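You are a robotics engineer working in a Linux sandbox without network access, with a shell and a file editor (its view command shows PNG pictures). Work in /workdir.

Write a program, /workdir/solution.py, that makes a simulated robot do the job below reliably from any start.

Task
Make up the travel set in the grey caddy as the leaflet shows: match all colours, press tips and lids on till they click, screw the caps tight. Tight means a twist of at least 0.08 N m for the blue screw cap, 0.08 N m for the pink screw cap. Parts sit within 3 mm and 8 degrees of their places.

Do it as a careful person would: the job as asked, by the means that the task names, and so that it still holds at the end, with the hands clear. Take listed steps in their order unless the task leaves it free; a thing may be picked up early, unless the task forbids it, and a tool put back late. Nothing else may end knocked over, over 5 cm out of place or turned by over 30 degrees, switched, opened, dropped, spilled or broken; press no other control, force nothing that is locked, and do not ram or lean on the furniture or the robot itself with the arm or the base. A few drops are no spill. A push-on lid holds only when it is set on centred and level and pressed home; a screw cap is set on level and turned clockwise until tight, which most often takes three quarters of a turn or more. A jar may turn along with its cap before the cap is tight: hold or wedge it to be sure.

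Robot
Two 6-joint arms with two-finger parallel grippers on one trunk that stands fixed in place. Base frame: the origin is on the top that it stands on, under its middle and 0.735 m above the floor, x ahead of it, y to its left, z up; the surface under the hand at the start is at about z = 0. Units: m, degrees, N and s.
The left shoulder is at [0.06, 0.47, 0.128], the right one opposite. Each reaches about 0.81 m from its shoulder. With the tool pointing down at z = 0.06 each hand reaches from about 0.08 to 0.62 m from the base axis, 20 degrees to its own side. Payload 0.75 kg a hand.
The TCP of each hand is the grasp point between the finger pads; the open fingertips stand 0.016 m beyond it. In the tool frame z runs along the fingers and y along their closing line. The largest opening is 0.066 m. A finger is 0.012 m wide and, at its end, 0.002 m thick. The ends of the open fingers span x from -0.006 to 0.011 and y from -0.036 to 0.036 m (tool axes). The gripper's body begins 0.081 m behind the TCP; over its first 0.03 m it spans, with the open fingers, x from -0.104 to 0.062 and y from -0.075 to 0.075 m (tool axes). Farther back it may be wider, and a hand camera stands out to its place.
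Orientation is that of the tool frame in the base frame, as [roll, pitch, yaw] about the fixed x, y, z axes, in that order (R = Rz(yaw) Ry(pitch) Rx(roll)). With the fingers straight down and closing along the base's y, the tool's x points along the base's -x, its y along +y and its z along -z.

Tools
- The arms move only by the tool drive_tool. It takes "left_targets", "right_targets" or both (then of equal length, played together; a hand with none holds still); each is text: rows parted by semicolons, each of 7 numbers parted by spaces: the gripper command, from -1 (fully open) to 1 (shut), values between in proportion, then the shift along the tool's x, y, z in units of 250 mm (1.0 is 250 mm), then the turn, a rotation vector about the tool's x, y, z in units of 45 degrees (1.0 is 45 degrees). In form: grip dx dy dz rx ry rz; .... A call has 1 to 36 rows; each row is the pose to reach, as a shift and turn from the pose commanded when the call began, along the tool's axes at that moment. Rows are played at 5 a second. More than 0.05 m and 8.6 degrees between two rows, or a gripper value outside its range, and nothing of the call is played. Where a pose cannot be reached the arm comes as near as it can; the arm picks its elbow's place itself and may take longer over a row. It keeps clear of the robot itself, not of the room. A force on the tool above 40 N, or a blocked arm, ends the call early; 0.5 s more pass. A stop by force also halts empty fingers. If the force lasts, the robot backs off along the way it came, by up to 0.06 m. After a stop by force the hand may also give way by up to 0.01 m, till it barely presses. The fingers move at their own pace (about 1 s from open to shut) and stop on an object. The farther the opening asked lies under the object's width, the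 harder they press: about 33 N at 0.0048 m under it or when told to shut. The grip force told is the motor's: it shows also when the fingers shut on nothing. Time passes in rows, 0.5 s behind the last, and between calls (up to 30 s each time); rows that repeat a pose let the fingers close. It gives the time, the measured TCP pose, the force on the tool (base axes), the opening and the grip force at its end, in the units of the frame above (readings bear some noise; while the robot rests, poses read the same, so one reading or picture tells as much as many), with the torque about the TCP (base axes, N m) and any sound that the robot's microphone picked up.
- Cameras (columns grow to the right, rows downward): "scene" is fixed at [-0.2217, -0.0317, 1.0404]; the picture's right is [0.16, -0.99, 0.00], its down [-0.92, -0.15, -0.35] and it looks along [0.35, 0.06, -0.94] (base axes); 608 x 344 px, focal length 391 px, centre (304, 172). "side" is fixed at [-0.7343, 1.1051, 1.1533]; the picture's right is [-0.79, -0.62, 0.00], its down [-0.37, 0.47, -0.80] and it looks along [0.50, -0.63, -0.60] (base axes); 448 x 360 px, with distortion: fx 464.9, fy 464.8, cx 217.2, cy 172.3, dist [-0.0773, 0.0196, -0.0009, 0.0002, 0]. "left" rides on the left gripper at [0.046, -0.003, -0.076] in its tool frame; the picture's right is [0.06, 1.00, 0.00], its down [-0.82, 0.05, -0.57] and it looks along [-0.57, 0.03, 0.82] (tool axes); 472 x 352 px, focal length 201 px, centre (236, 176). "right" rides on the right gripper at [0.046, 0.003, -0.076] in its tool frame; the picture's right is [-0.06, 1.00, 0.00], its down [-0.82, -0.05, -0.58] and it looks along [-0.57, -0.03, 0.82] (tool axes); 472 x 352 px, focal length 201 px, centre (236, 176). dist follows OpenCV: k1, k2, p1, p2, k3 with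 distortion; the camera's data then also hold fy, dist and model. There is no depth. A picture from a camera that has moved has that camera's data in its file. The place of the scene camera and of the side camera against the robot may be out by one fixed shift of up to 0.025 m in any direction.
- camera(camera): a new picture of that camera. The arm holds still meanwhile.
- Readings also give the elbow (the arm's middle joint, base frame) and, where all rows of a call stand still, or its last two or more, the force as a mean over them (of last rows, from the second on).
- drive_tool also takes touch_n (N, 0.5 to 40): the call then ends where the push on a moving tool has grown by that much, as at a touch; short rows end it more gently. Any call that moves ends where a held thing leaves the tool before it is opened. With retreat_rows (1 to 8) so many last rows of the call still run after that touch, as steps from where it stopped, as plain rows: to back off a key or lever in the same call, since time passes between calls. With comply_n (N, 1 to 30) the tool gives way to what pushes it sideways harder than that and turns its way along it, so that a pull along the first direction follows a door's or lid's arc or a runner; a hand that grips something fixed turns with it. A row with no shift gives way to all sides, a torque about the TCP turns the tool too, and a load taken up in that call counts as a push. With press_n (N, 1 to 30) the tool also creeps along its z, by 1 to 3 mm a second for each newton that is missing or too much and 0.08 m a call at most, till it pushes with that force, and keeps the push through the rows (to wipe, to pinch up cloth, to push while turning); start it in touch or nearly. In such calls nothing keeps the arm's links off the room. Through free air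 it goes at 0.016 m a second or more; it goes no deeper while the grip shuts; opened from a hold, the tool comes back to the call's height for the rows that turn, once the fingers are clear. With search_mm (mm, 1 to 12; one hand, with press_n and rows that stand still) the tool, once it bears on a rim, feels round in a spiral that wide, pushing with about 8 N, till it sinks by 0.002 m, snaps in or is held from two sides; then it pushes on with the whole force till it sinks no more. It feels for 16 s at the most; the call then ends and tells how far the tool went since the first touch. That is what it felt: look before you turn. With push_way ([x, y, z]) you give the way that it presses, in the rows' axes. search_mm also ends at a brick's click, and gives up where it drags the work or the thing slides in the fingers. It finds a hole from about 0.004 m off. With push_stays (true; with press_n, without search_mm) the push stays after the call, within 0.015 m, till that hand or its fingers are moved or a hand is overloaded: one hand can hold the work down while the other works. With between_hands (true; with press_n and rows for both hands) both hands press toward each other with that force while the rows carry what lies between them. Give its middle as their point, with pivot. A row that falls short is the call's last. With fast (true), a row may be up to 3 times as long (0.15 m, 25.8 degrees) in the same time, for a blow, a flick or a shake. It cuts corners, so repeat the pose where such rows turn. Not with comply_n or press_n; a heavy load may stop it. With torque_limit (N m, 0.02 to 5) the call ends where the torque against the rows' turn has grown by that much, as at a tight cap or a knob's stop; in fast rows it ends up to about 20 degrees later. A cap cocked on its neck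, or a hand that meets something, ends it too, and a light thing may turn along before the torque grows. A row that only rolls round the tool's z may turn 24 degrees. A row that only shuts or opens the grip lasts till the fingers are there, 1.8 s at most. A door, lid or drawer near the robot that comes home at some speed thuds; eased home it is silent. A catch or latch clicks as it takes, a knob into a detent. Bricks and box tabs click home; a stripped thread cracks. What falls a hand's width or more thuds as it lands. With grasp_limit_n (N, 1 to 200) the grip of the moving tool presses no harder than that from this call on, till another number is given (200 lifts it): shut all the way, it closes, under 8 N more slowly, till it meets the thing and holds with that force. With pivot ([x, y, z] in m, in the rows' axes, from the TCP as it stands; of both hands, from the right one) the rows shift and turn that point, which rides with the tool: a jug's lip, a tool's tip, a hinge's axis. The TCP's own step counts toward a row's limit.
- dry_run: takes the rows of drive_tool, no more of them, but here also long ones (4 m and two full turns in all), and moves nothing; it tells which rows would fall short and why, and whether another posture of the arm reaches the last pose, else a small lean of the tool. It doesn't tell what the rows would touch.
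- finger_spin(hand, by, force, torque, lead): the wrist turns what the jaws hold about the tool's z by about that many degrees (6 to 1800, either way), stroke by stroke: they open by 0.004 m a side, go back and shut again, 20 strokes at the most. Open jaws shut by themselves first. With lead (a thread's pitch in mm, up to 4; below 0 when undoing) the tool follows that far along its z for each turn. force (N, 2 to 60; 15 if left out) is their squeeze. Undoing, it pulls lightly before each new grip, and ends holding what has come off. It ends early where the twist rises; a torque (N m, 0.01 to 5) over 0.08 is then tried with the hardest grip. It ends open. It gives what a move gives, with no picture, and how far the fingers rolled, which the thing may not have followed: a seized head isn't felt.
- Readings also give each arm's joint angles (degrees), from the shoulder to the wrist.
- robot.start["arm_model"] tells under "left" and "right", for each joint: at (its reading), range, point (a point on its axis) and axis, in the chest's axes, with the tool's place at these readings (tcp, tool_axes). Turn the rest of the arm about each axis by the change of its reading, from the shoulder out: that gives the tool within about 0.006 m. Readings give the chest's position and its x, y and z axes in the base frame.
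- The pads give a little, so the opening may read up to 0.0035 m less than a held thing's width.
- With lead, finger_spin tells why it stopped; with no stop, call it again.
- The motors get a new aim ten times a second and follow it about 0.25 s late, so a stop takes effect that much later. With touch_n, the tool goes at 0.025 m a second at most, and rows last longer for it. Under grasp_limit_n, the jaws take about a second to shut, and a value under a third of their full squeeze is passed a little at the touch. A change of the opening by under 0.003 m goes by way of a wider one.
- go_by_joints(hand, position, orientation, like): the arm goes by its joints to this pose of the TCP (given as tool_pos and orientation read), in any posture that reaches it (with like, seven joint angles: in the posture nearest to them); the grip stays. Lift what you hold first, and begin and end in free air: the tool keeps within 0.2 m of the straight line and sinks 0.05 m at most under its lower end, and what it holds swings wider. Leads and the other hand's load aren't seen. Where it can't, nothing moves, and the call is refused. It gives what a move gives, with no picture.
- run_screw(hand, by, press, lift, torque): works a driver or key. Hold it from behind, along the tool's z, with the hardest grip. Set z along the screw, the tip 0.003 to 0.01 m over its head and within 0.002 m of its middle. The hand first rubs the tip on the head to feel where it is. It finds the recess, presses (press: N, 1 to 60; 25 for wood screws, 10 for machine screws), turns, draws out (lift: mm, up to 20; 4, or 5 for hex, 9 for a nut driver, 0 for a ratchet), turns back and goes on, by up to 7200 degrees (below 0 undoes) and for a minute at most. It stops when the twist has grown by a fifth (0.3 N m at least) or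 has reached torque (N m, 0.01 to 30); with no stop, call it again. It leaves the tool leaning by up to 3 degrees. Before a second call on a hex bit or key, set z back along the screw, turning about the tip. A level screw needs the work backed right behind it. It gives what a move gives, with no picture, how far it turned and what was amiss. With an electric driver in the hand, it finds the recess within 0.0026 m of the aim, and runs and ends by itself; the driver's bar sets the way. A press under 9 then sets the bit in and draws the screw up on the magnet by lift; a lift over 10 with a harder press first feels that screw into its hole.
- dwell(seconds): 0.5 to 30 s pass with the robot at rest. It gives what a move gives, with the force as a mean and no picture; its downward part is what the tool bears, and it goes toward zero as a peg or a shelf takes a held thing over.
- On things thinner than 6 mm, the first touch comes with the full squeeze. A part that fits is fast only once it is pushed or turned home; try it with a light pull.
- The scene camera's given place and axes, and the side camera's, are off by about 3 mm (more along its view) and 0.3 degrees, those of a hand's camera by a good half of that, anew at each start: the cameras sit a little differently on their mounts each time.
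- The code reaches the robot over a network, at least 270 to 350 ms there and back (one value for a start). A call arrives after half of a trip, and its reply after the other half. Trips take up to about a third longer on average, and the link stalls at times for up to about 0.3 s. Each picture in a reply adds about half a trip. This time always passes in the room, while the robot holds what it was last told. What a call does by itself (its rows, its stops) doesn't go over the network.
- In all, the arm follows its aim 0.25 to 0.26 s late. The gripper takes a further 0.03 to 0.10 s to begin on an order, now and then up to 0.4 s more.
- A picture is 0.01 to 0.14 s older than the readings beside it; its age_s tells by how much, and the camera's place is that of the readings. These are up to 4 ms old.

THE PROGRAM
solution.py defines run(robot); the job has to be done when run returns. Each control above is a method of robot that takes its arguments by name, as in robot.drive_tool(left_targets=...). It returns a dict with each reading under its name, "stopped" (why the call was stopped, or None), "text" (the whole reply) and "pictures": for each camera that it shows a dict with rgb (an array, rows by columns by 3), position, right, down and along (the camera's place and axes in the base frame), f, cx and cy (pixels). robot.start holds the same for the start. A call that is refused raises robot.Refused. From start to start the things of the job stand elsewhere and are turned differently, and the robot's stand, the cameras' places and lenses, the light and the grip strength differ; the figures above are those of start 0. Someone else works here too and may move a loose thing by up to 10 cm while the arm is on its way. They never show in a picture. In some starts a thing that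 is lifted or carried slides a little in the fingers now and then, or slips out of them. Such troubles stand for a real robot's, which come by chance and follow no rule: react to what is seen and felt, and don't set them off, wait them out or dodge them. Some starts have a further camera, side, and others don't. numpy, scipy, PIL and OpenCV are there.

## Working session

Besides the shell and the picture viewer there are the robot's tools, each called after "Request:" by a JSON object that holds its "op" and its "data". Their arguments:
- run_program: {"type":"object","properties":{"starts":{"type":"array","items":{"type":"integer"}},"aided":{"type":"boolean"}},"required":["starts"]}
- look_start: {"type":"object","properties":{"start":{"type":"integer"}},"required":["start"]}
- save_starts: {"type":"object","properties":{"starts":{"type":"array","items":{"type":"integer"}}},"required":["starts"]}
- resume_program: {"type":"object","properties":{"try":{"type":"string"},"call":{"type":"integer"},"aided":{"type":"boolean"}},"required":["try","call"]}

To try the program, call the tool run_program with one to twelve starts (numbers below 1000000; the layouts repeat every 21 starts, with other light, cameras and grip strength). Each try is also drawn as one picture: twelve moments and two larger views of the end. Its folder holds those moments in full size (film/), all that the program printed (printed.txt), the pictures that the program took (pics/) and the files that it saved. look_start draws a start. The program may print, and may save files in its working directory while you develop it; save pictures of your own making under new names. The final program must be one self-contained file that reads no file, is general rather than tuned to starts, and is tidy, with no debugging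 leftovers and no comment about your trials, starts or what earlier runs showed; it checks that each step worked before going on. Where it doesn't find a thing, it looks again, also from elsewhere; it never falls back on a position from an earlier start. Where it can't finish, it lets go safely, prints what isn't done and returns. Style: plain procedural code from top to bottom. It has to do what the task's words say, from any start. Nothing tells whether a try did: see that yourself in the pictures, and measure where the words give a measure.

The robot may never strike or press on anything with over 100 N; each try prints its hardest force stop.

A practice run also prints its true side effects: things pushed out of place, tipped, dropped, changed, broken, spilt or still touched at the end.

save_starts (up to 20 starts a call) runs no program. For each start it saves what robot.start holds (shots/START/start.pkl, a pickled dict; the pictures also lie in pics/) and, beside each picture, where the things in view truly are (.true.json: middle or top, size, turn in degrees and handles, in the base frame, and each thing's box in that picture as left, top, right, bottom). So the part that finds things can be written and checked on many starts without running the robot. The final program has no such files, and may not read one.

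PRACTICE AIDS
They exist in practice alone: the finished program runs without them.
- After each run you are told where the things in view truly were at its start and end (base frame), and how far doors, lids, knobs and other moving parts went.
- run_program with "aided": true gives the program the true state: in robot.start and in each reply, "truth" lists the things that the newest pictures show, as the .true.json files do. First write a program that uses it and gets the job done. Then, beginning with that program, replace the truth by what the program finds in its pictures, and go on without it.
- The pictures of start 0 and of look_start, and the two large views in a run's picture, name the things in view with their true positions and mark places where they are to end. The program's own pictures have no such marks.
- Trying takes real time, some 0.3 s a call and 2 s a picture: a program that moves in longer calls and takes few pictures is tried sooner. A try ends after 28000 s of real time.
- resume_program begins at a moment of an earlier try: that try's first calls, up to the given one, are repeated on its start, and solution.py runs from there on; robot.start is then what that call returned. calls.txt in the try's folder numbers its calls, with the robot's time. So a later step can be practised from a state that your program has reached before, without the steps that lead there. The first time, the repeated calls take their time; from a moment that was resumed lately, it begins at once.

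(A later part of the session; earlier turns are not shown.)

```bash
cd /workdir && cat src/4_see.py
```

```text
# ---------------------------------------------------------------- seeing

# A finger's outline as its hand's camera sees it: x, y beyond the pad, z.
FINGER_OUTLINE = np.array([(-1.2, 0, 15.5), (7.2, 0, 15.5), (7.2, 2, 15.5), (25.5, 19, -36), (32, 90, -49), (-13, 90, -62),
                           (-13, 8, -64), (-24, 7.5, -56), (-25, 6.7, -51)]) * MM
# Hue (degrees), its tolerance, and the least and greatest saturation of each colour.
TINTS = {'blue': (213, 22, 0.3, 1.2), 'pink': (329, 38, 0.17, 1.2), 'green': (143, 34, 0.2, 1.2),
         'yellow': (53, 11, 0.52, 1.2), 'wood': (36, 16, 0.18, 0.62)}
RAY_STEPS = np.r_[1:10, np.geomspace(10.5, 260, 24)] * MM


def camera_pose(picture):
    u, _, v = np.linalg.svd(np.array([picture['right'], picture['down'], picture['along']], float).T)
    return pose(u @ v, picture['position'])


def camera_of(view):
    return tool_pose(view['hand'], view['q']) @ arms[view['hand']]['mount']


def pixels(view, local):
    return local[..., :2] / np.maximum(local[..., 2:], 1e-3) * view['focal'] + view['middle']


def sample(image, at, outside=0, method=cv2.INTER_LINEAR):
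    """The image's values at these pixels."""
    flat = np.clip(at, -99, 9999).reshape(-1, 2).astype(np.float32)
    padded = np.vstack([flat, np.zeros((-len(flat) % 512 + 512, 2), np.float32)]).reshape(-1, 512, 2)
    values = cv2.remap(image, padded, None, method, borderValue=(outside,) * 4)
    return values.reshape(-1, *image.shape[2:])[:len(flat)].reshape(at.shape[:-1] + image.shape[2:])


def prepare(view):
    """Works out all that follows from the picture and the present calibration."""
    arm = arms[view['hand']]
    view['camera'] = camera_of(view)
    view['tool'] = tool_pose(view['hand'], view['q'])
    view['rgb'] = np.minimum(view['raw'] * arm['balance'], 255).astype(np.float32)
    fingers = np.zeros(view['rgb'].shape[:2], np.uint8)
    for side in (1, -1):
        outline = (FINGER_OUTLINE + [0, view['width'] / 2, 0]) * [1, side, 1]
        cv2.fillPoly(fingers, [np.round(pixels(view, mapped(inverse(arm['mount']), outline))).astype(np.int32)], 1)
    rim = cv2.dilate(fingers, np.ones((19, 19), np.uint8)) * (view['raw'].max(2) < 70)
    view['fingers'] = cv2.dilate(np.maximum(cv2.erode(fingers, np.ones((3, 3), np.uint8)), rim), np.ones((3, 3), np.uint8))
    view['tones'] = {}
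    return view


def joints_in_picture(view):
    """The joint readings at the moment of the picture; the arm may have crept since its last reply."""
    arm = arms[view['hand']]
    if 'camera shift' not in arm:
        return view['q']
    return backward(view['hand'], inverse(arm['camera shift']) @ view['given'] @ inverse(arm['given mount']))


def look(hand):
    picture = listen(session['robot'].camera(camera=hand))['pictures'][hand]
    arm = arms[hand]
    view = {'hand': hand, 'q': arm['q'], 'given': camera_pose(picture), 'width': arm['width'], 'raw': picture['rgb'],
            'focal': picture['f'], 'middle': np.array([picture['cx'], picture['cy']]) - 0.5}
    view['q'] = arm['q'] = joints_in_picture(view)
    if arm['part']:
        place[arm['part']] = tool_pose(hand) @ arm['hold']
    return prepare(view)


def learn_mount(hand, views):
    """A picture gives its camera's place as tool pose, mount and one fixed shift; this finds the last two."""
    views = [view for view in views if view['hand'] == hand]
    tools, cameras = forward(hand, np.array([view['q'] for view in views])), np.array([view['given'] for view in views])
    matrix = np.vstack([np.c_[tool[:3, :3], np.eye(3)] for tool in tools] + [np.c_[np.zeros((3, 3)), 0.1 * np.eye(3)]])
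    values = np.linalg.lstsq(matrix, np.r_[(cameras - tools)[:, :3, 3].ravel(), 0, 0, 0], rcond=None)[0]
    mount = pose(Rotation.from_matrix((inverse(tools) @ cameras)[:, :3, :3]).mean().as_matrix(), values[:3])
    arms[hand].update({'mount': mount, 'given mount': mount, 'camera shift': shift(*values[3:])})
    for view in views:
        view['q'] = joints_in_picture(view)


def tone(view, colour):
    """For each pixel: up to 1 where it has this colour, down to -1 where it has not."""
    if colour not in view['tones']:
        smooth = cv2.GaussianBlur(view['rgb'], (0, 0), 0.6)
        hue, saturation, value = cv2.split(cv2.cvtColor(smooth, cv2.COLOR_RGB2HSV))
        if colour in TINTS:
            middle, spread, least, most = TINTS[colour]
            terms = [(spread - abs((hue - middle + 180) % 360 - 180)) / 5, (saturation - least) / 0.06,
                     (most - saturation) / 0.06, (value - 35) / 15]
        else:
            grey = (view['fingers'] == 0) & (saturation < 0.15) & (value > 80)
            grey = (grey & (value > 0.75 * np.median(np.r_[value[grey], 190]))).astype(np.float32)
            warm = np.log(value + 10) + 1.5 * (smooth[..., 0] - smooth[..., 2]) / (value + 10) * (colour == 'white')
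            small = [cv2.GaussianBlur(image[::4, ::4], (0, 0), 8) for image in (grey * warm + 0.0053, grey + 0.001)]
            lighter = warm - cv2.resize(small[0] / small[1], value.shape[::-1])
            terms = {'white': [np.maximum((lighter - 0.1) / 0.15, np.minimum((value - 245) / 10, 0.1)), (0.17 - saturation) / 0.04],
                     'dark': [(-0.45 - lighter) / 0.12, (0.45 - saturation) / 0.1]}[colour]
        view['tones'][colour] = np.clip(np.min(terms, 0), -1, 1).astype(np.float32)
    return view['tones'][colour]


def behind_fingers(view, points, at):
    between = abs(mapped(inverse(view['tool']), points)[..., Y]) < view['width'] / 2 + 0.002
    covered = sample(view['fingers'], at, 2, cv2.INTER_NEAREST)
    return (covered == 2) | ((covered == 1) & ~between)


def hidden(view, points, things):
    """Whether one of the things stands between each point and the camera."""
    sight = view['camera'][:3, 3] - points
    steps = np.minimum(RAY_STEPS, length(sight)[:, None])
    return (distance(points[:, None] + unit(sight)[:, None] * steps[..., None], things, 0.0) < -0.4 * MM).any(1)


def edges_in_view(name, frame, view, things):
    """The edges of a thing that should show: points on it, pixels, outward normals, colour mixes and weights."""
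    edges = SHAPES[name]['edges']
    sight = mapped(inverse(frame), view['camera'][:3, 3]) - edges[:, :3]
    first, second = ((edges[:, k:k + 3] * sight).sum(1) > 0 for k in (6, 9))
    edges = edges[np.where(edges[:, 18] == 2, first | second, first != second)]
    outward = np.where(edges[:, 18:] == 2, edges[:, 12:15], unit(edges[:, 6:9] + edges[:, 9:12]))
    seen = inverse(view['camera']) @ frame
    at, ahead, out = (pixels(view, mapped(seen, edges[:, :3] + step)) for step in (0, edges[:, 3:6], outward * 1e-4))
    normals = unit((ahead - at)[:, ::-1] * [1, -1])
    normals *= np.where((normals * (out - at)).sum(1) < 0, -1, 1)[:, None]
    points = mapped(frame, edges[:, :3])
    keep = mapped(seen, edges[:, :3])[:, Z] > 0.02
    for step in (-2.5, 2.5):
        keep &= ~behind_fingers(view, points, at + step * normals)
    keep[keep] = ~hidden(view, points[keep], {**things, name: frame})
    return edges[keep, :3], at[keep], normals[keep], edges[keep, 15:18], np.minimum(length(ahead - at)[keep] / 2, 1.5)


def find_edges(view, at, normals, mixes, reach):
    """How far along its normal each edge truly lies, and how distinct it is there."""
    steps = np.arange(-reach - 1.5, reach + 1.6, 0.5)
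    line = at[:, None] + steps[:, None] * normals[:, None]
    along = normals[:, None, ::-1] * [0.7, -0.7]
    colours = sum(sample(view['rgb'], line + k * along, 0, cv2.INTER_CUBIC) for k in (-1, 0, 1)) / 3
    drops = (2 * (colours[:, 1:-3] - colours[:, 3:-1]) + colours[:, :-4] - colours[:, 4:]) / 4
    slope = np.where(mixes.any(1)[:, None], (drops * mixes[:, None]).sum(2), abs(drops.mean(2)))
    before, peak, after = slope[:, :-2], slope[:, 1:-1], slope[:, 2:]
    steps = steps[3:-3]
    merit = np.sqrt(np.clip(peak - 3, 0, 40)) * np.exp(-(steps / reach) ** 2) * (peak >= before) * (peak >= after)
    best = np.arange(len(at)), merit.argmax(1)
    fine = 0.25 * (before[best] - after[best]) / np.minimum(before[best] - 2 * peak[best] + after[best], -1e-6)
    return steps[best[1]] + np.clip(fine, -0.5, 0.5), np.clip(peak[best] / 14, 0, 1) * (merit[best] > 0)


def edge_on(name, frame, view):
    """Whether the thing is the mirror and the camera stands in its plane, so that nothing within that plane can be judged."""
    return name == 'mirror' and abs(mapped(inverse(frame), view['camera'][:3, 3])[Y]) < 0.03


def fit(name, expected, views, spread, pivot=None, start=None, reaches=(5, 3, 2, 1.5), things=None):
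    """Fits a thing to the edges in the views.

    It may move from the expected pose by about spread: mm along and degrees about the axes of pivot. Gives the
    pose, the share of its edges that were found, their number, and what they tell about the move.
    """
    pivot = pose(position=expected[:3, 3]) if pivot is None else pivot
    things = all_but(name) if things is None else things
    stiffness = np.diag(1 / (np.array(spread) * [MM, MM, MM, DEG, DEG, DEG]) ** 2)
    home_pose = inverse(pivot) @ expected
    move = pose() if start is None else inverse(pivot) @ start @ inverse(home_pose)
    for reach in reaches:
        found = []
        for view in views:
            points, at, normals, mixes, sizes = edges_in_view(name, pivot @ move @ home_pose, view, things)
            along, strength = find_edges(view, at, normals, mixes, reach)
            found.append((view, mapped(home_pose, points), at + along[:, None] * normals, normals, sizes, strength))
        for _ in range(3):
            information, pull, matched, total = np.zeros((6, 6)), np.zeros(6), 0.0, 1e-6
            for view, points, at, normals, sizes, strength in found:
                seen = inverse(view['camera']) @ pivot
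                levers = rotated(move, points)
                local = mapped(seen, levers + move[:3, 3])
                misses = ((pixels(view, local) - at) * normals).sum(1)
                slopes = np.c_[normals, -(normals * local[:, :2]).sum(1) / local[:, 2]] * view['focal'] / local[:, 2:]
                slopes = slopes @ seen[:3, :3]
                rows = np.c_[slopes, np.cross(levers, slopes)]
                if edge_on(name, expected, view):
                    across = np.outer(home_pose[:3, Y], home_pose[:3, Y])
                    rows = np.c_[rows[:, :3] @ across, rows[:, 3:] - rows[:, 3:] @ across]
                weights = sizes * strength / (1 + (misses / (0.3 * reach)) ** 2) / 0.5 ** 2
                information += rows.T @ (rows * weights[:, None])
                pull += rows.T @ (weights * misses)
                matched += (sizes * (strength > 0.3) * (abs(misses) < 0.8)).sum()
                total += sizes.sum()
            move = nudged(move, -np.linalg.solve(information + stiffness, pull + stiffness @ offset(move, pose())))
    return {'pose': pivot @ move @ home_pose, 'share': matched / total, 'count': matched, 'total': total, 'information': information,
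            'move': offset(move, pose()) / [MM, MM, MM, DEG, DEG, DEG]}
```

```bash
cd /workdir && cat src/5_find.py
```

```text
# ---------------------------------------------------------------- finding things

def blobs(view, colour, least=4):
    """Middle (pixels) and area of each patch of this colour."""
    mask = ((tone(view, colour) > 0) & (view['fingers'] == 0)).astype(np.uint8)
    _, _, stats, middles = cv2.connectedComponentsWithStats(mask)
    keep = stats[1:, cv2.CC_STAT_AREA] >= least
    return middles[1:][keep], stats[1:, cv2.CC_STAT_AREA][keep]


def on_level(view, at, height):
    """Where the rays through these pixels meet a level plane."""
    rays = rotated(view['camera'], np.c_[(at - view['middle']) / view['focal'], np.ones(len(at))])
    eye = view['camera'][:3, 3]
    return eye + rays * ((height - eye[Z]) / np.minimum(rays[:, Z], -1e-3))[..., None]


def on_table(points):
    return (points[..., X] > -0.13) & (points[..., X] < 0.52) & (abs(points[..., Y]) < 0.56)


def caddy_in(view, guesses=(), least=0.6):
    """The caddy's pose as this one view has it, found by pairs of its coloured dots; None if it doesn't show."""
    eye, dots, guesses = view['camera'][:3, 3], [], list(guesses)
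    for colour in ('blue', 'pink', 'green'):
        at, areas = blobs(view, colour, 3)
        points = on_level(view, at, CADDY_TOP * MM)
        usual = np.pi * (DOTS[colour][2] * MM * view['focal'] / mapped(inverse(view['camera']), points)[:, Z]) ** 2
        keep = on_table(points) & (areas < 2.5 * usual) & (areas > 0.15 * usual)
        dots += [(np.r_[DOTS[colour][:2], CADDY_TOP] * MM, point) for point in points[keep]]
    for k, (own_a, a) in enumerate(dots):
        for own_b, b in dots[:k]:
            scale = length(own_b - own_a) / length(b - a)
            if 0.82 < scale < 1.22:
                yaw = np.arctan2(*(b - a)[1::-1]) - np.arctan2(*(own_b - own_a)[1::-1])
                guesses.append(shift(*(eye + scale * (a - eye))) @ turn(Z, yaw) @ shift(*-own_a))
    quick = [fit('caddy', guess, [view], (8, 8, 8, 4, 4, 4), reaches=(6, 4), things={}) for guess in guesses]
    best = None
    for trial in sorted(quick, key=lambda trial: -trial['count'])[:3]:
        trial = fit('caddy', trial['pose'], [view], (20, 20, 20, 8, 8, 8), reaches=(5, 3, 3, 2, 1.5), things={})
        if trial['share'] > least and trial['count'] > (best['count'] if best else 70):
            best = trial
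    return best


def calibrate(sightings):
    """Fits both arms' joint errors and camera mounts to sightings of the caddy; gives the caddy's pose."""
    spread = np.r_[[3 * DEG] * 6, [2 * MM] * 3, [0.2 * DEG] * 3, 0.025 * DEG, 0.02 * DEG, 0.12 * DEG, 4 * MM, 4 * MM, 1.5 * MM]
    guess = upright(shift(z=-sightings[0]['pose'][Z, 3]) @ sightings[0]['pose'])

    def adopt(values):
        for hand, own in zip(HANDS, values[:36].reshape(2, 18) * spread):
            arms[hand].update(error=own[:6], mount=arms[hand]['given mount'] @ nudged(pose(), own[6:12]),
                              flex=FLEX + [0, own[12], own[13], own[14], own[14], 0], base=shift(*own[15:]))
        return nudged(guess, [values[36] * 0.05, values[37] * 0.05, 0, 0, 0, values[38] * 0.2])

    def misses(values):
        caddy, result = adopt(values), [values]
        for hand in HANDS:
            own = [s for s in sightings if s['view']['hand'] == hand]
            if own:
                cameras = tool_pose(hand, np.array([s['view']['q'] for s in own])) @ arms[hand]['mount']
                result += [s['scale'] @ offset(camera @ s['seen'], caddy) for s, camera in zip(own, cameras)]
        return np.concatenate(result)

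    for sighting in sightings:
        play_of_joints = jacobian(sighting['view']['hand'], sighting['view']['q'], guess[:3, 3]) * 0.04 * DEG
        doubt = np.linalg.inv(sighting['information'] + np.eye(6)) + play_of_joints @ play_of_joints.T
        sighting['scale'] = np.linalg.cholesky(np.linalg.inv(doubt)).T
    values = least_squares(misses, np.zeros(39), max_nfev=8).x
    values = least_squares(misses, values, loss='soft_l1', max_nfev=10).x
    for sighting, miss in zip(sorted(sightings, key=lambda s: s['view']['hand']), misses(values)[39:].reshape(-1, 6)):
        sighting['miss'] = length(miss)
    return adopt(values)


def balance_colours(views):
    for hand in HANDS:
        colours = np.vstack([view['raw'][::4, ::4][view['fingers'][::4, ::4] == 0] for view in views if view['hand'] == hand])
        plain = colours[(colours.min(1) > 100) & (colours.max(1) < 245) & (colours.min(1) > 0.72 * colours.max(1))]
        cast = np.median(plain / plain.mean(1, keepdims=True), 0)
        arms[hand]['balance'] = cast.max() / cast


def sight_caddy(views, guesses=()):
    sightings = []
    for view in views:
        found = caddy_in(prepare(view), guesses)
        if found:
            sightings.append({**found, 'view': view, 'seen': inverse(view['camera']) @ found['pose']})
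    return sightings


# ---------------------------------------------------------------- finding parts

# Tilts in which each kind of part comes to rest on a level face, and others to try for one that leans on something.
RESTS = {'bottle': ((0, 90), (50,)), 'cap': ((0, 90, 180), ()), 'tip': ((0, 104, 65), ()), 'lid': ((0,), (20, 90)),
         'case': ((0,), ()), 'applicator': ((90,), (0,)), 'mirror': ((90,), (0,)), 'board': ((0,), ())}
# What each board holds upright, and where.
HOLDERS = {'left board': ('applicator', (0, 65, 8)), 'right board': ('mirror', (0, 66, 8))}
HELD_UPRIGHT = ('applicator', 'mirror')
# The turn about its axis that leaves a part as it was; those not named are round.
SYMMETRY = {'bottle': 90, 'case': 360, 'mirror': 360}
LOOSE = ('blue bottle', 'pink bottle', 'blue cap', 'pink cap', 'blue tip', 'pink tip', 'green lid', 'case', 'white lid')


def kind(name):
    return name.split()[-1]


def middle_of(name, frame):
    return mapped(frame, SHAPES[name]['centre'])


def ground(points):
    """Height of the table, board or caddy under each point."""
    heights = np.zeros(points.shape[:-1])
    for name, top in (('left board', BOARD_TOP), ('right board', BOARD_TOP), ('caddy', CADDY_TOP)):
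        if name in place:
            over = (abs(mapped(inverse(place[name]), points)[..., :2]) < SHAPES[name]['half'][:2] - 1.5 * MM).all(-1)
            heights[over] = top * MM
    return heights


def dropped(name, frames):
    """The poses, raised or lowered till the thing touches the ground."""
    if name in ('leaflet', 'case', *HOLDERS):
        return frames
    points = mapped(frames, SHAPES[name]['hull'])
    return shift(z=(ground(points) - points[..., Z]).max(-1)) @ frames


def silhouette(view, name):
    mask = np.zeros(view['fingers'].shape, np.uint8)
    local = mapped(inverse(view['camera']) @ place[name], SHAPES[name]['hull'])
    if local[:, Z].min() > 0.02:
        outline = cv2.convexHull(np.round(pixels(view, local)).astype(np.int32))
        cv2.polylines(cv2.fillConvexPoly(mask, outline, 1), [outline], True, 1, 3)
    return mask


def evidence(view, name):
    """What each pixel says for a thing's colour, and whether it has a say at all.

    Pixels that the fingers or other parts account for have none; colour on the leaflet or off the table counts less.
    """
    if 'plain' not in view:
        at = np.mgrid[:view['fingers'].shape[0]:4, :view['fingers'].shape[1]:4][::-1].reshape(2, -1).T + 1.5
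        floor, eye = on_level(view, at, 0), view['camera'][:3, 3]
        plain = on_table(floor)
        if name != 'leaflet':
            near, far = mapped(inverse(place['leaflet']), eye), mapped(inverse(place['leaflet']), floor)
            on_panel = near + (far - near) * (near[Z] / (near[Z] - far[:, Z:]))
            plain &= (far[:, Z] > 0) | (abs(on_panel - SHAPES['leaflet']['centre']) > SHAPES['leaflet']['half'])[:, :2].any(1)
        plain = cv2.resize(plain.reshape(-1, (view['fingers'].shape[1] + 3) // 4).astype(np.float32), view['fingers'].shape[::-1])
        if name != 'leaflet':
            view['plain'] = plain
    say = 1 - view['fingers']
    for other in SEATS:
        if other in place and other != name:
            say &= 1 - silhouette(view, other)
    most = 0.4 + 0.6 * (plain if name == 'leaflet' else view['plain'])
    colour = cv2.dilate(tone(view, SHAPES[name]['colour']), np.ones((3, 3) if name == 'case' else (1, 1)))
    return cv2.merge([np.clip(colour, -0.3 if name == 'case' else -0.8, most) * say, say.astype(np.float32)])


def coverage(name, frames, views, maps, stride=1):
    """For each pose: how much of the picture speaks for it less how much against it, and how much has a say."""
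    total, skin = np.zeros(frames.shape[:-2] + (2,)), SHAPES[name]['skin'][::stride]
    for view, image in zip(views, maps):
        seen = inverse(view['camera']) @ frames
        local, faces = mapped(seen, skin[:, :3]), rotated(seen, skin[:, 3:])
        sizes = np.maximum(-(faces * local).sum(-1), 0) * (local[..., Z] > 0.03) / np.maximum(local[..., Z], 0.03) ** 3
        weight = stride * view['focal'] ** 2 * length(middle_of(name, seen))[..., None] / 0.25
        total += weight * (sample(image, pixels(view, local)) * sizes[..., None]).sum(-2)
    return total[..., 0], total[..., 1]


def views_on(point, views, things):
    """Indices of the views that have the point in sight."""
    chosen = []
    for k, view in enumerate(views):
        local = mapped(inverse(view['camera']), point)
        inside = (abs(pixels(view, local) - view['middle']) < view['middle'] + 20).all()
        if local[Z] > 0.03 and inside and not hidden(view, point[None], things)[0]:
            chosen.append(k)
    return chosen


def rest_poses(name):
    """The ways in which a thing may lie, with its middle at the origin."""
    if name == 'leaflet':
        return turn(Z, np.arange(-120, -59, 10) * DEG) @ turn(X, 62 * DEG) @ shift(*-SHAPES[name]['skin'][:, :3].mean(0))
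    about = SHAPES[name]['skin'][:, :3].mean(0)
    frames = []
    for tilt in sum(RESTS[kind(name)], ()):
        span = 360 if tilt % 180 else {'board': 180, 'mirror': 180, 'bottle': 90}.get(kind(name), 1)
        frames.append(turn(Z, np.arange(0, span, 22.5) * DEG) @ turn(X, tilt * DEG) @ shift(*-about))
    return np.concatenate(frames)


def patches(image, level):
    """Middle (pixels) and area of each patch over this level, save the faint ones."""
    _, labels, stats, middles = cv2.connectedComponentsWithStats((image > level).astype(np.uint8))
    return [(middles[k], stats[k, cv2.CC_STAT_AREA]) for k in np.unique(labels[image > max(level, 0.45)])]


def seeds_of(name, views, maps):
    """Rest poses laid on each patch of the thing's colour."""
    rests = rest_poses(name)
    usual = length(SHAPES[name]['skin'][:, 3:]).sum() / 4
    heights = -mapped(rests, SHAPES[name]['hull'])[..., Z].min(-1)
    if name in ('leaflet', 'case'):
        heights = -rests[:, Z, 3] + 4 * MM * (name == 'case')
    for view, image in zip(views, maps):
        for at, area in patches(image[..., 0], 0.15) + patches(image[..., 0], 0.7) * (name == 'white lid'):
            points = on_level(view, at[None], heights[:, None])[:, 0]
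            share = area / usual * (length(points[0] - view['camera'][:3, 3]) / view['focal']) ** 2
            if area >= 5 and 0.08 < share < 6 and on_table(points[0]) and SIDE.get(name.split()[0], 0) * points[0, Y] >= 0:
                frames = shift(*points.T) @ rests
                lifts = (dropped(name, frames) - frames)[:, Z, 3]
                yield points[0] + lifts[0] * UP, dropped(name, shift(*on_level(view, at[None], (heights + lifts)[:, None])[:, 0].T) @ rests)


def improved(name, frame, views, maps):
    """Searches round a pose for one that covers its colour better."""
    rng = np.random.default_rng(0)
    size = SHAPES[name]['half'][:2].min() * 1.4
    tipping = 0 if name in ('leaflet', *HOLDERS) else 8 * DEG
    spread = np.r_[[min(0.3 * size, 0.02) + 0.002] * 2, 0.003 * (name == 'case'), tipping, tipping, 12 * DEG]
    for scale in (1, 1, 0.7, 0.5, 0.35, 0.25):
        about = pose(position=mapped(frame, SHAPES[name]['skin'][:, :3].mean(0)))
        steps = rng.normal(0, 1, (48, 6)) * spread * scale * rng.integers(0, 2, (48, 2))[:, [0, 0, 0, 1, 1, 0]]
        frames = dropped(name, nudged(about, steps) @ inverse(about) @ frame)
        frame = frames[coverage(name, frames, views, maps, 2)[0].argmax()]
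    return frame


def candidates(name, views, count=5):
    """The likeliest poses of a thing, each with the views that show it."""
    maps = [evidence(view, name) for view in views]
    blocking = {other: place[other] for other in ('mast', 'mast foot', 'caddy', 'left base', 'right base')}
    solid = {other: frame for other, frame in all_but(name, 'table', 'caddy', *HOLDERS).items()}
    found = []
    for point, frames in seeds_of(name, views, maps):
        some = views_on(point, views, blocking if name == 'leaflet' else {**blocking, 'leaflet': place['leaflet']})
        gains = coverage(name, frames, [views[k] for k in some], [maps[k] for k in some], 4)[0]
        for k in np.argsort(-gains)[:3]:
            if gains[k] > 0:
                found.append((gains[k], frames[k], some))
    chosen = []
    for _, frame, some in sorted(found, key=lambda entry: -entry[0]):
        if name != 'leaflet' and distance(mapped(frame, SHAPES[name]['hull']), solid, 0.0).min() < -0.008:
            continue
        if all(length(middle_of(name, frame) - middle_of(name, other)) > 0.012 or frame[:3, Z] @ other[:3, Z] < 0.8 for other, _ in chosen):
            chosen.append((frame, some))
        if len(chosen) == count:
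            break
    for frame, some in chosen:
        own, own_maps = [views[k] for k in some], [maps[k] for k in some]
        yield improved(name, frame, own, own_maps), own, own_maps


def centre_of(name, frame):
    return pose(position=middle_of(name, frame))


def may_lean(name, frame):
    """Whether anything stands close enough for the part to lean on."""
    points = mapped(frame, SHAPES[name]['centre'] + SHAPES[name]['half'] * np.mgrid[-1:1:9j, -1:1:9j, -1:1:9j].reshape(3, -1).T)
    points[:, Z] = ground(points) + 4.5 * MM
    return distance(points, all_but(name), 0.004).min() < 0.004


def settled(name, frame, leaning):
    """The pose in which a part found about so would rest on a level face; None if it leans too much for that."""
    tilt = min(RESTS[kind(name)][0] + RESTS[kind(name)][1][:kind(name) in HELD_UPRIGHT], key=lambda tilt: abs(tilt * DEG - lean(frame)))
    slack = {'tip': 30, 'applicator': 12, 'mirror': 12, 'cap': 8, 'bottle': 4, 'lid': 8, 'case': 3.5}[kind(name)]
    up = rotated(inverse(frame), UP)
    side = unit(up * [1, 1, 0])
    if kind(name) in ('bottle', 'mirror'):
        side = np.round(side)
    wanted = unit(side * np.sin(tilt * DEG) + UP * np.cos(tilt * DEG))
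    about = centre_of(name, frame)
    swing = unit(np.cross(rotated(frame, wanted), UP)) * np.arccos(min(up @ wanted, 1))
    level = nudged(about, np.r_[0, 0, 0, swing]) @ inverse(about) @ frame
    points = mapped(level, SHAPES[name]['hull'])
    lowest = points[points[:, Z] < points[:, Z].min() + 1.5 * MM]
    drop = points[:, Z].min() - np.median(ground(lowest))
    return None if drop < -6 * MM or leaning and (length(swing) > slack * DEG or drop > 6 * MM) else raised(level, -drop)


def fit_loose(name, expected, views, reaches):
    """Fits a loose part; one that is found to rest on a level face, or has nothing to lean on, is taken to do so exactly."""
    found = fit(name, expected, views, (4, 4, 2, 6, 6, 8), centre_of(name, expected), reaches=reaches)
    leaning = may_lean(name, found['pose'])
    level = settled(name, found['pose'], leaning)
    if level is not None:
        firm = fit(name, level, views, (3, 3, 1.5, 0.2, 0.2, 3), centre_of(name, level), reaches=(4, 3, 2, 1.5))
        if not leaning or firm['count'] > (0.6 if kind(name) in ('tip', *HELD_UPRIGHT) else 0.85) * found['count']:
            found = firm
    if kind(name) not in SYMMETRY:
        found['pose'] = found['pose'] @ turn(Z, -heading(inverse(expected) @ found['pose']))
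    return found


def lookalikes(name, frame, views):
    """Poses that cover the part's colour just as well, as far as their edges make them worth a try."""
    if name == 'case':
        ring = shift(*SHAPES[name]['skin'][:, :3].mean(0))
        spun = upright(frame @ ring) @ turn(Z, np.arange(0, 360, 15) * DEG) @ inverse(ring)
        near = sorted(views, key=lambda view: -len(edges_in_view(name, frame, view, {})[0]) / length(view['camera'][:3, 3] - frame[:3, 3]))
        trials = [fit(name, other, near[:4], (2, 2, 2, 8, 8, 8), frame @ ring, reaches=(5, 4, 2), things={}) for other in spun]
        return [trial['pose'] for trial in sorted(trials, key=lambda trial: -trial['share'])[:2]]
    if kind(name) == 'cap':
        about = shift(*SHAPES[name]['centre'])
        return [frame, frame @ about @ turn(X, np.pi) @ inverse(about)]
    return [frame]


def locate(name, views):
    """The best fit of a loose part anywhere in these views, or None."""
    best = None
    for frame, own, maps in [(other, own, maps) for frame, own, maps in candidates(name, views, {'case': 2, 'white lid': 10}.get(name, 5))
                             for other in lookalikes(name, frame, own)]:
        found = fit_loose(name, frame, own, (4, 3, 2, 1.5))
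        gain, area = coverage(name, found['pose'], own, maps)
        found.update(merit=max(gain, 0) * found['share'] ** 2, filled=gain / (area + 1e-6), views=len(own))
        if not best or found['merit'] > best['merit']:
            best = found
    return best


def locate_fixtures(views):
    """Finds the leaflet, the boards and what these hold."""
    trials = [fit('leaflet', frame, own, (8, 8, 1, 0.3, 0.3, 3), reaches=(8, 5, 3, 2)) for frame, own, _ in candidates('leaflet', views, 3)]
    if trials:
        place['leaflet'] = max(trials, key=lambda trial: trial['count'])['pose']
    for view in views:
        view.pop('plain', None)
    for board, (name, spot) in HOLDERS.items():
        trials = [fit(board, frame @ turn(Z, quarter * DEG), own, (15, 15, 1, 0.2, 0.2, 8), reaches=(14, 10, 6, 4, 2))
                  for frame, own, _ in candidates(board, views, 2) for quarter in (0, 90)]
        if trials:
            best = max(trials, key=lambda trial: trial['count'])
            frames = [upright(best['pose']) @ turn(Z, half * DEG) @ shift(z=-best['pose'][Z, 3]) for half in (0, 180)]
            held = [fit(name, frame @ shift(*np.array(spot) * MM), views, (2, 2, 1, 1, 1, 2), reaches=(4, 3, 2, 1.5)) for frame in frames]
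            k = int(held[1]['count'] > held[0]['count'])
            place[board] = frames[k]
            place[name], status[name] = held[k]['pose'], 'loose'
```

```bash
cd /workdir && cat src/6_plan.py src/9_run.py
```

```text
# ---------------------------------------------------------------- planning grasps

FINGERTIP, PAD_MIDDLE = 16 * MM, 2.5 * MM
ROUND, SQUARE = tuple(range(0, 360, 15)), (0, 90, 180, 270)
CROSSWISE = tuple(spin for spin in ROUND if not 45 < spin % 180 < 135)
# Where each kind of part may be pinched: x, z, how far behind the fingertips, the width there, and the closing lines about its axis.
PINCHES = {'bottle': ((0, 38, 7, 26, SQUARE), (0, 34, 4, 26, SQUARE)),
           'tip': ((0, 15.5, 3, 11, ROUND), (0, 17, 2, 11, ROUND), (0, 8, 4, 14.5, ROUND)),
           'cap': ((0, 21, 8, 23, ROUND), (0, 19, 4, 23, ROUND)),
           'lid': ((0, 6.5, 4, 29, ROUND),),
           'case': ((18, 13, 3, 24, CROSSWISE), (-18, 13, 3, 24, CROSSWISE)),
           'mirror': ((0, 33, 7, 4, (0, 180)), (0, 45, 7, 4, (0, 180)), (0, 38, -1, 48, (90, 270))),
           'applicator': ((0, 36, 6, 12, ROUND), (0, 36, 2, 12, ROUND))}
SLANTS = np.arange(-168, 169, 12) * DEG
# What it costs to set a part down on the way and take it anew.
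DETOUR = 2.0


def hold_of(pinch, slant, spin):
    """A part's pose in the tool frame."""
    x, z, inset = np.array(pinch[:3]) * MM
    return shift(PAD_MIDDLE, 0, FINGERTIP - inset) @ turn(Y, np.pi + slant) @ turn(Z, -spin) @ shift(-x, 0, -z)


def comfort(hand, tools, opening, things, leeway=0.0):
    """For each series of tool poses, a cost that grows near limits and obstacles (inf: impossible)."""
    q = joints_for(hand, tools)
    spare = np.minimum(q - JOINT_RANGE[0], JOINT_RANGE[1] - q) / DEG
    cost = (np.clip(1 - spare / [12, 12, 28, 20, 25, 15], 0, 1) ** 2).sum(-1).max(-1) * 3
    cost[~(spare + leeway / 2 > [4, 4, 6, 4, 4, 4]).all((-1, -2))] = np.inf
    cost[~(abs(np.diff(q, axis=-2)) < 35 * DEG).all((-1, -2))] = np.inf
    body = {name: frame for name, frame in things.items() if name in FURNITURE and name != 'table' or name == 'leaflet'}
    floor = {name: frame for name, frame in things.items() if name in ('table', 'caddy', *HOLDERS)}
    rest = {name: frame for name, frame in things.items() if name not in body and name not in floor}
    for group, least, ample in ((floor, -0.3, 2.5), (rest, 1, 7), (body, 3, 16), (None, 0, 18)):
        good = np.isfinite(cost)
        if good.any():
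            flat = q[good].reshape(-1, 6)
            if group is None:
                gaps = self_clearance(hand, flat, opening, home(other_hand(hand)), ample * MM)
            else:
                gaps = clearance(hand, flat, opening, group, None, ample * MM)
            gaps = gaps.reshape(good.sum(), -1).min(1) / MM
            cost[good] += np.where(gaps + leeway < least, np.inf, 3 * ((ample - gaps) / (ample - least)) ** 2)
    return cost


def cheapest(hand, tools, openings, things, leeway=0.0):
    """Cost of each series of tool poses with the best of the openings (each with its own cost), and that opening."""
    costs = np.array([comfort(hand, tools, opening, things, leeway) + extra for opening, extra in openings])
    return costs.min(0), np.array(openings)[costs.argmin(0), 0]


def approach(grasp):
    """Tool poses on the way to a grasp, from the last look on, and up again."""
    return np.stack([grasp @ shift(z=-0.04), grasp @ shift(z=-0.018), grasp, raised(grasp, 0.025), raised(grasp, 0.06)], -3)


def grasps_of(name, frame, hand, things, leeway=0.0):
    """The ways in which the hand can take a part that lies so."""
    grasps = []
    for rank, pinch in enumerate(PINCHES[kind(name)]):
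        width, spins = pinch[3] * MM, np.array(pinch[4]) * DEG
        finger = FINGER_BALLS + [0, width / 2, 0, 0]
        balls = np.vstack([finger, finger * [1, -1, 1, 1], HAND_BALLS])
        holds = hold_of(pinch, SLANTS[:, None], spins)
        tools = frame @ inverse(holds)
        fits = (tools[..., Z, Z] < -0.45) & (abs(tools[..., Z, Y]) < 0.4)
        fits[fits] = (depth_outside(name, holds[fits], balls[:, :3]) - balls[:, 3]).min(-1) > -0.6 * MM
        tools = tools[fits]
        costs, openings = cheapest(hand, approach(tools), ((width + 0.018, 0), (width + 0.011, 0.6), (width + 0.006, 1.8)), things, leeway)
        costs += (lean(tools @ turn(X, np.pi)) / (40 * DEG)) ** 2 + (tools[:, Z, Y] / 0.2) ** 2 + 0.3 * rank ** 3
        for tried_name, tried_tool in session['tried']:
            near = length((tools - tried_tool)[:, :3].reshape(-1, 12) * ([1, 1, 1, 30] * 3))
            costs += 3 * (tried_name == name) * np.exp(-(near / 0.7) ** 2)
        for cost, opening, slant, spin in zip(costs, openings, *np.nonzero(fits)):
            if np.isfinite(cost):
                grasps.append({'cost': cost, 'hand': hand, 'pinch': pinch, 'slant': SLANTS[slant], 'spin': spins[spin], 'opening': opening})
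    return grasps


def best_plan(name, grasps, goal, depth, things):
    """The best of the grasps for setting the part down at the goal, coming from depth above it; None if none will do."""
    step = SYMMETRY.get(kind(name), 15) * DEG
    known, best = {}, None
    for grasp in sorted(grasps, key=lambda grasp: grasp['cost']):
        cost = grasp['cost'] + ((grasp['slant'] - 4 * DEG) / (45 * DEG)) ** 2 * (depth > 0)
        if best and cost >= best['cost'] or depth > 0 and abs(grasp['slant']) > 90 * DEG:
            continue
        spin = (grasp['spin'] + 1e-6) % step
        key = grasp['hand'], grasp['pinch'], grasp['slant'], round(spin, 3)
        if key not in known:
            width, turns = grasp['pinch'][3] * MM, np.arange(0, 359 * DEG, step)
            tools = goal @ turn(Z, turns) @ inverse(hold_of(grasp['pinch'], grasp['slant'], spin))
            series = np.stack([raised(tools, height) for height in (0, depth / 2 + 0.01, depth + 0.025, depth + 0.06)], 1)
            costs, releases = cheapest(grasp['hand'], series, ((width + 0.01, 0), (width + 0.005, 0.5)), things)
            costs += (tools[:, Z, Y] / 0.2) ** 2 + (depth == 0) * (lean(tools @ turn(X, np.pi)) / (40 * DEG)) ** 2
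            known[key] = costs.min(), releases[costs.argmin()], turns[costs.argmin()]
        extra, release, turned = known[key]
        if cost + extra < (best['cost'] if best else np.inf):
            best = {**grasp, 'cost': cost + extra, 'release': release, 'turn': turned + spin - grasp['spin']}
    return best


def free_spots(name, hand):
    """Open, level places that the hand reaches with ease; the best first."""
    grid = np.mgrid[0.0:0.44:0.02, 0.08:0.44:0.02, 0:1].reshape(3, -1).T * [1, SIDE[hand], 1]
    around = ground(grid[:, None] + rotated(turn(Z, np.arange(0, 360, 30) * DEG), [0.045, 0, 0]))
    grid[:, Z] = around.max(1)
    room = distance(grid + 0.012 * UP, all_but(name, 'table', *HOLDERS), 0.1)
    level = (np.ptp(around, axis=1) == 0) & (distance(grid + 0.004 * UP, all_but(name, 'table'), 0.01) > 0.003)
    for board in HOLDERS:
        if board in place:
            posts = mapped(place[board], np.c_[SHAPES[board]['blocks'][1:, :2], np.zeros(3)])
            level &= length((grid[:, None] - posts)[..., :2]).min(1) > 0.05
    merit = room - 0.4 * abs(length((grid - SHOULDER[hand])[:, :2]) - 0.3) - ~level
    spots = []
    for k in np.argsort(-merit):
        if len(spots) < 2 and level[k] and room[k] > 0.04 and all(length(grid[k] - spot) > 0.08 for spot in spots):
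            spots.append(grid[k])
    return spots


def resting_poses(name, spot):
    """The ways in which a part can be left on this spot."""
    frames = []
    for tilt in RESTS[kind(name)][0][:2]:
        span = 360 if tilt or name == 'case' else 1
        frames += list(turn(Z, np.arange(0, span, 40) * DEG) @ turn(Y, tilt * DEG) @ shift(*-SHAPES[name]['centre']))
    return [shift(*spot) @ raised(frame, -mapped(frame, SHAPES[name]['hull'])[:, Z].min()) for frame in frames]


def plan_for(name, aside=False):
    """How to bring the part to its seat or, where that is awkward, first to a better place (its 'stop'); None if there is no way."""
    if kind(name) not in SYMMETRY:
        axis = place[name][:3, Z]
        place[name] = shift(*place[name][:3, 3]) @ turn(Z, np.arctan2(axis[Y], axis[X])) @ turn(Y, lean(place[name]))
    things, detour = all_but(name), DETOUR * (1 + 2 * session['moved'].count(name))
    seat, depth = None if aside else seat_of(name), SEATS[name][2] * MM
    for leeway in (0, 2, 4.5):
        grasps = {hand: grasps_of(name, place[name], hand, things, leeway) for hand in HANDS}
        best = None if aside else best_plan(name, grasps['left'] + grasps['right'], seat, depth, things)
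        for hand in sorted(HANDS, key=lambda hand: -SIDE[hand] * place[name][Y, 3]):
            if not grasps[hand] or best and best['cost'] < min(grasp['cost'] for grasp in grasps[hand]) + detour:
                continue
            for stop in (stop for spot in free_spots(name, hand) for stop in resting_poses(name, spot)):
                first = best_plan(name, grasps[hand], stop, 0, things)
                if not first or best and first['cost'] + detour > best['cost']:
                    continue
                second = {'cost': 0} if aside else best_plan(name, grasps_of(name, stop, hand, things), seat, depth, things)
                cost = first['cost'] + detour + (second['cost'] if second else 30)
                if not best or cost < best['cost']:
                    best = {**first, 'cost': cost, 'stop': stop}
        if best:
            return best
    return None


def overhead(hand, tool, opening):
    """Joint angles above this tool pose: clear of any part, as far as the arm can rise there."""
    low = clearance(hand, joints_for(hand, tool), opening, {'table': pose()}, load_of(hand), SAFE_HEIGHT)[0]
    tools = raised(tool, (SAFE_HEIGHT - low) * np.linspace(1, 0, 6))
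    good = np.isfinite(comfort(hand, tools[:, None], opening, all_but(arms[hand]['part'])))
    return joints_for(hand, tools[good.argmax() if good.any() else -1])


def viewpoints(point, taken):
    """Hands and joint angles for a look at the point; the best come first, and differ most from the views taken."""
    yaw, pitch, roll = np.mgrid[0:360:30, -25:26:25, -25:26:25].reshape(3, -1)
    tools = pointing_down(*point, yaw, pitch, roll) @ shift(0.026, 0, -0.14)
    tools = raised(tools, np.maximum(SAFE_HEIGHT + 0.025 - tools[:, Z, 3], 0))
    options = []
    for hand in HANDS:
        q, cameras = joints_for(hand, tools), tools @ arms[hand]['mount']
        costs = comfort(hand, tools[:, None], OPEN, place) + 0.3 * abs(q - arms[hand]['q']).max(1) + (not parked(other_hand(hand)))
        for view in taken:
            costs += 3 * np.exp(-(length(cameras[:, :3, 3] - view['camera'][:3, 3]) / 0.1) ** 2)
        for k in np.flatnonzero(np.isfinite(costs)):
            options.append((costs[k] + 5 * hidden({'camera': cameras[k]}, point[None] + 0.03 * UP, all_but(*SEATS))[0], hand, q[k]))
    return [option[1:] for option in sorted(options, key=lambda option: option[0])]


# ---------------------------------------------------------------- the job

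# Tool poses of the right hand (x, y, z, yaw, pitch, roll) that show the table, and the caddy from all sides.
SURVEY = ((0.11, -0.17, 0.18, -30, 10, -20), (0.15, 0, 0.16, -30, -20, -10), (0.11, -0.11, 0.16, 75, -20, -20),
          (0.14, -0.22, 0.16, 75, 20, 30), (0.15, -0.06, 0.15, 180, -10, 0), (0.21, -0.08, 0.17, 165, -30, -30),
          (0.26, -0.26, 0.24, 165, 30, 20))
# The leaflet's steps.
STEPS = (('blue bottle', 'pink bottle'), ('blue tip', 'pink tip'), ('blue cap', 'pink cap'), ('case',),
         ('green lid', 'white lid'), ('mirror',), ('applicator',))


def begin(robot):
    session.clear()
    session.update(robot=robot, heard='', tried=[], moved=[], fast=set())
    status.update(dict.fromkeys(SEATS, 'lost'))
    place.clear()
    place.update(FURNITURE, leaflet=shift(0.355, 0, 0) @ turn(Z, -90 * DEG) @ LEAFLET_PANEL)
    for hand in HANDS:
        picture = robot.start['pictures'].get(hand) or robot.camera(camera=hand)['pictures'][hand]
        mount = inverse(read_pose(robot.start, hand)) @ camera_pose(picture)
        arms[hand] = {'sure': False, 'bias': np.zeros(6), 'balance': np.ones(3, np.float32), 'opening': OPEN, 'part': None,
                      'mount': mount, 'given mount': mount}
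    forget_errors()
    note(robot.start)


def forget_errors():
    for arm in arms.values():
        arm.update(error=np.zeros(6), flex=np.zeros(6), base=pose())


def survey_pictures(step_aside):
    views = []
    for hand in sorted(HANDS, key=lambda hand: -abs(tool_pose(hand)[Y, 3])):
        travel(hand, home(hand), OPEN)
    for hand in HANDS:
        for spot in SURVEY:
            mirrored = np.multiply(np.add(spot, (0, step_aside, 0, 0, 0, 0)), (1, -1, 1, -1, 1, -1) if hand == 'left' else 1)
            try:
                travel(hand, joints_for(hand, pointing_down(*mirrored)))
                stay(hand)
                views.append(look(hand))
            except Trouble as trouble:
                print(trouble)
        travel(hand, home(hand))
    return views


def survey():
    """Looks over the table with both hands, learns the arms' errors from the caddy, and finds everything."""
    for step_aside in (0, 0.03, -0.03):
        forget_errors()
        views = survey_pictures(step_aside)
        for hand in HANDS:
            learn_mount(hand, views)
        balance_colours(views)
        sightings = sight_caddy(views)
        if len(sightings) < 4:
            continue
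        sightings = sight_caddy(views, [calibrate(sightings)])
        place['caddy'] = calibrate(sightings)
        dbg('misses', np.array([sighting['miss'] for sighting in sightings]))
        good = [sighting['view']['hand'] for sighting in sightings if sighting['miss'] < 6]
        if min(map(good.count, HANDS)) >= 3 and len(good) >= len(sightings) - 2:
            break
    if 'caddy' not in place:
        raise Trouble('the caddy is not to be seen')
    locate_fixtures([prepare(view) for view in views])
    for name in LOOSE:
        found = locate(name, views)
        if found:
            place[name], status[name] = found['pose'], 'loose' if convincing(found) else 'lost'
        dbg('found', name, status[name], found and (middle_of(name, found['pose']) / MM, lean(found['pose']) / DEG, found['share'], found['filled']))


def ready(name):
    """Whether the part is still to be done, and what must come before it is."""
    before = name.replace('cap', 'tip') if kind(name) == 'cap' else SEATS[name][0]
    return status[name] != 'done' and status.get(before, 'done') == 'done'


def in_the_way(name):
    """The loose part that lies closest by this one or its seat, if any lies close and has not been moved yet."""
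    points = np.vstack([mapped(frame, SHAPES[name]['hull']) for frame in (place[name], seat_of(name))])
    gaps = {other: distance(points, {other: place[other]}, 0.03).min() for other in LOOSE
            if other != name and status[other] == 'loose' and other not in session['moved']}
    return min((other for other in gaps if gaps[other] < 0.025), key=gaps.get, default=None)


def work_on(name, make_room):
    """Goes on with a part from however it stands, till it is done or there is trouble."""
    try:
        for _ in range(5):
            dbg('== ', name, status[name])
            if status[name] == 'lost':
                hunt(name)
            elif status[name] == 'loose' and make_room and in_the_way(name):
                deliver(in_the_way(name), aside=True)
            elif status[name] == 'loose':
                deliver(name)
            elif status[name] == 'started' and kind(name) == 'cap':
                screw(name)
            elif status[name] == 'started':
                push_again(name)
            dbg_truth(name)
            if status[name] == 'done':
                break
    except Trouble as trouble:
        print('%s: %s' % (name, trouble))
        dbg('TROUBLE', name, trouble)
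        for hand in HANDS:
            recover(hand)


def inspect():
    """Looks at the set from up to three sides; a part that shows at home in none of the views is looked for anew."""
    views, doubtful = [], [name for name in SEATS if status[name] == 'done' and kind(name) != 'tip']
    while doubtful and len(views) < 3:
        view = look_at(place['caddy'][:3, 3] + 0.04 * UP, views)
        if not view:
            return
        views.append(view)
        heights = {name: height_in_seat(name, view) for name in doubtful}
        doubtful = [name for name in doubtful if heights[name] is None or heights[name] > 3.5 * MM]
        dbg('doubtful', doubtful)
    status.update(dict.fromkeys(doubtful, 'lost'))


def make_up_set():
    for round_number in range(2):
        for step in STEPS:
            for attempt in range(6 - 3 * round_number):
                for name in filter(ready, step):
                    work_on(name, attempt in (2, 4))
            dbg_checkpoint(step[0])
        if not round_number:
            inspect()


def run(robot):
    begin(robot)
    try:
        survey()
        dbg_checkpoint('survey')
        make_up_set()
    except Trouble as trouble:
        print(trouble)
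    for hand in sorted(HANDS, key=parked):
        try:
            park(hand)
        except Trouble as trouble:
            print(trouble)
    missing = [name for name in SEATS if status[name] != 'done']
    print('Not done: ' + ', '.join(missing) if missing else 'The travel set is made up.')
```

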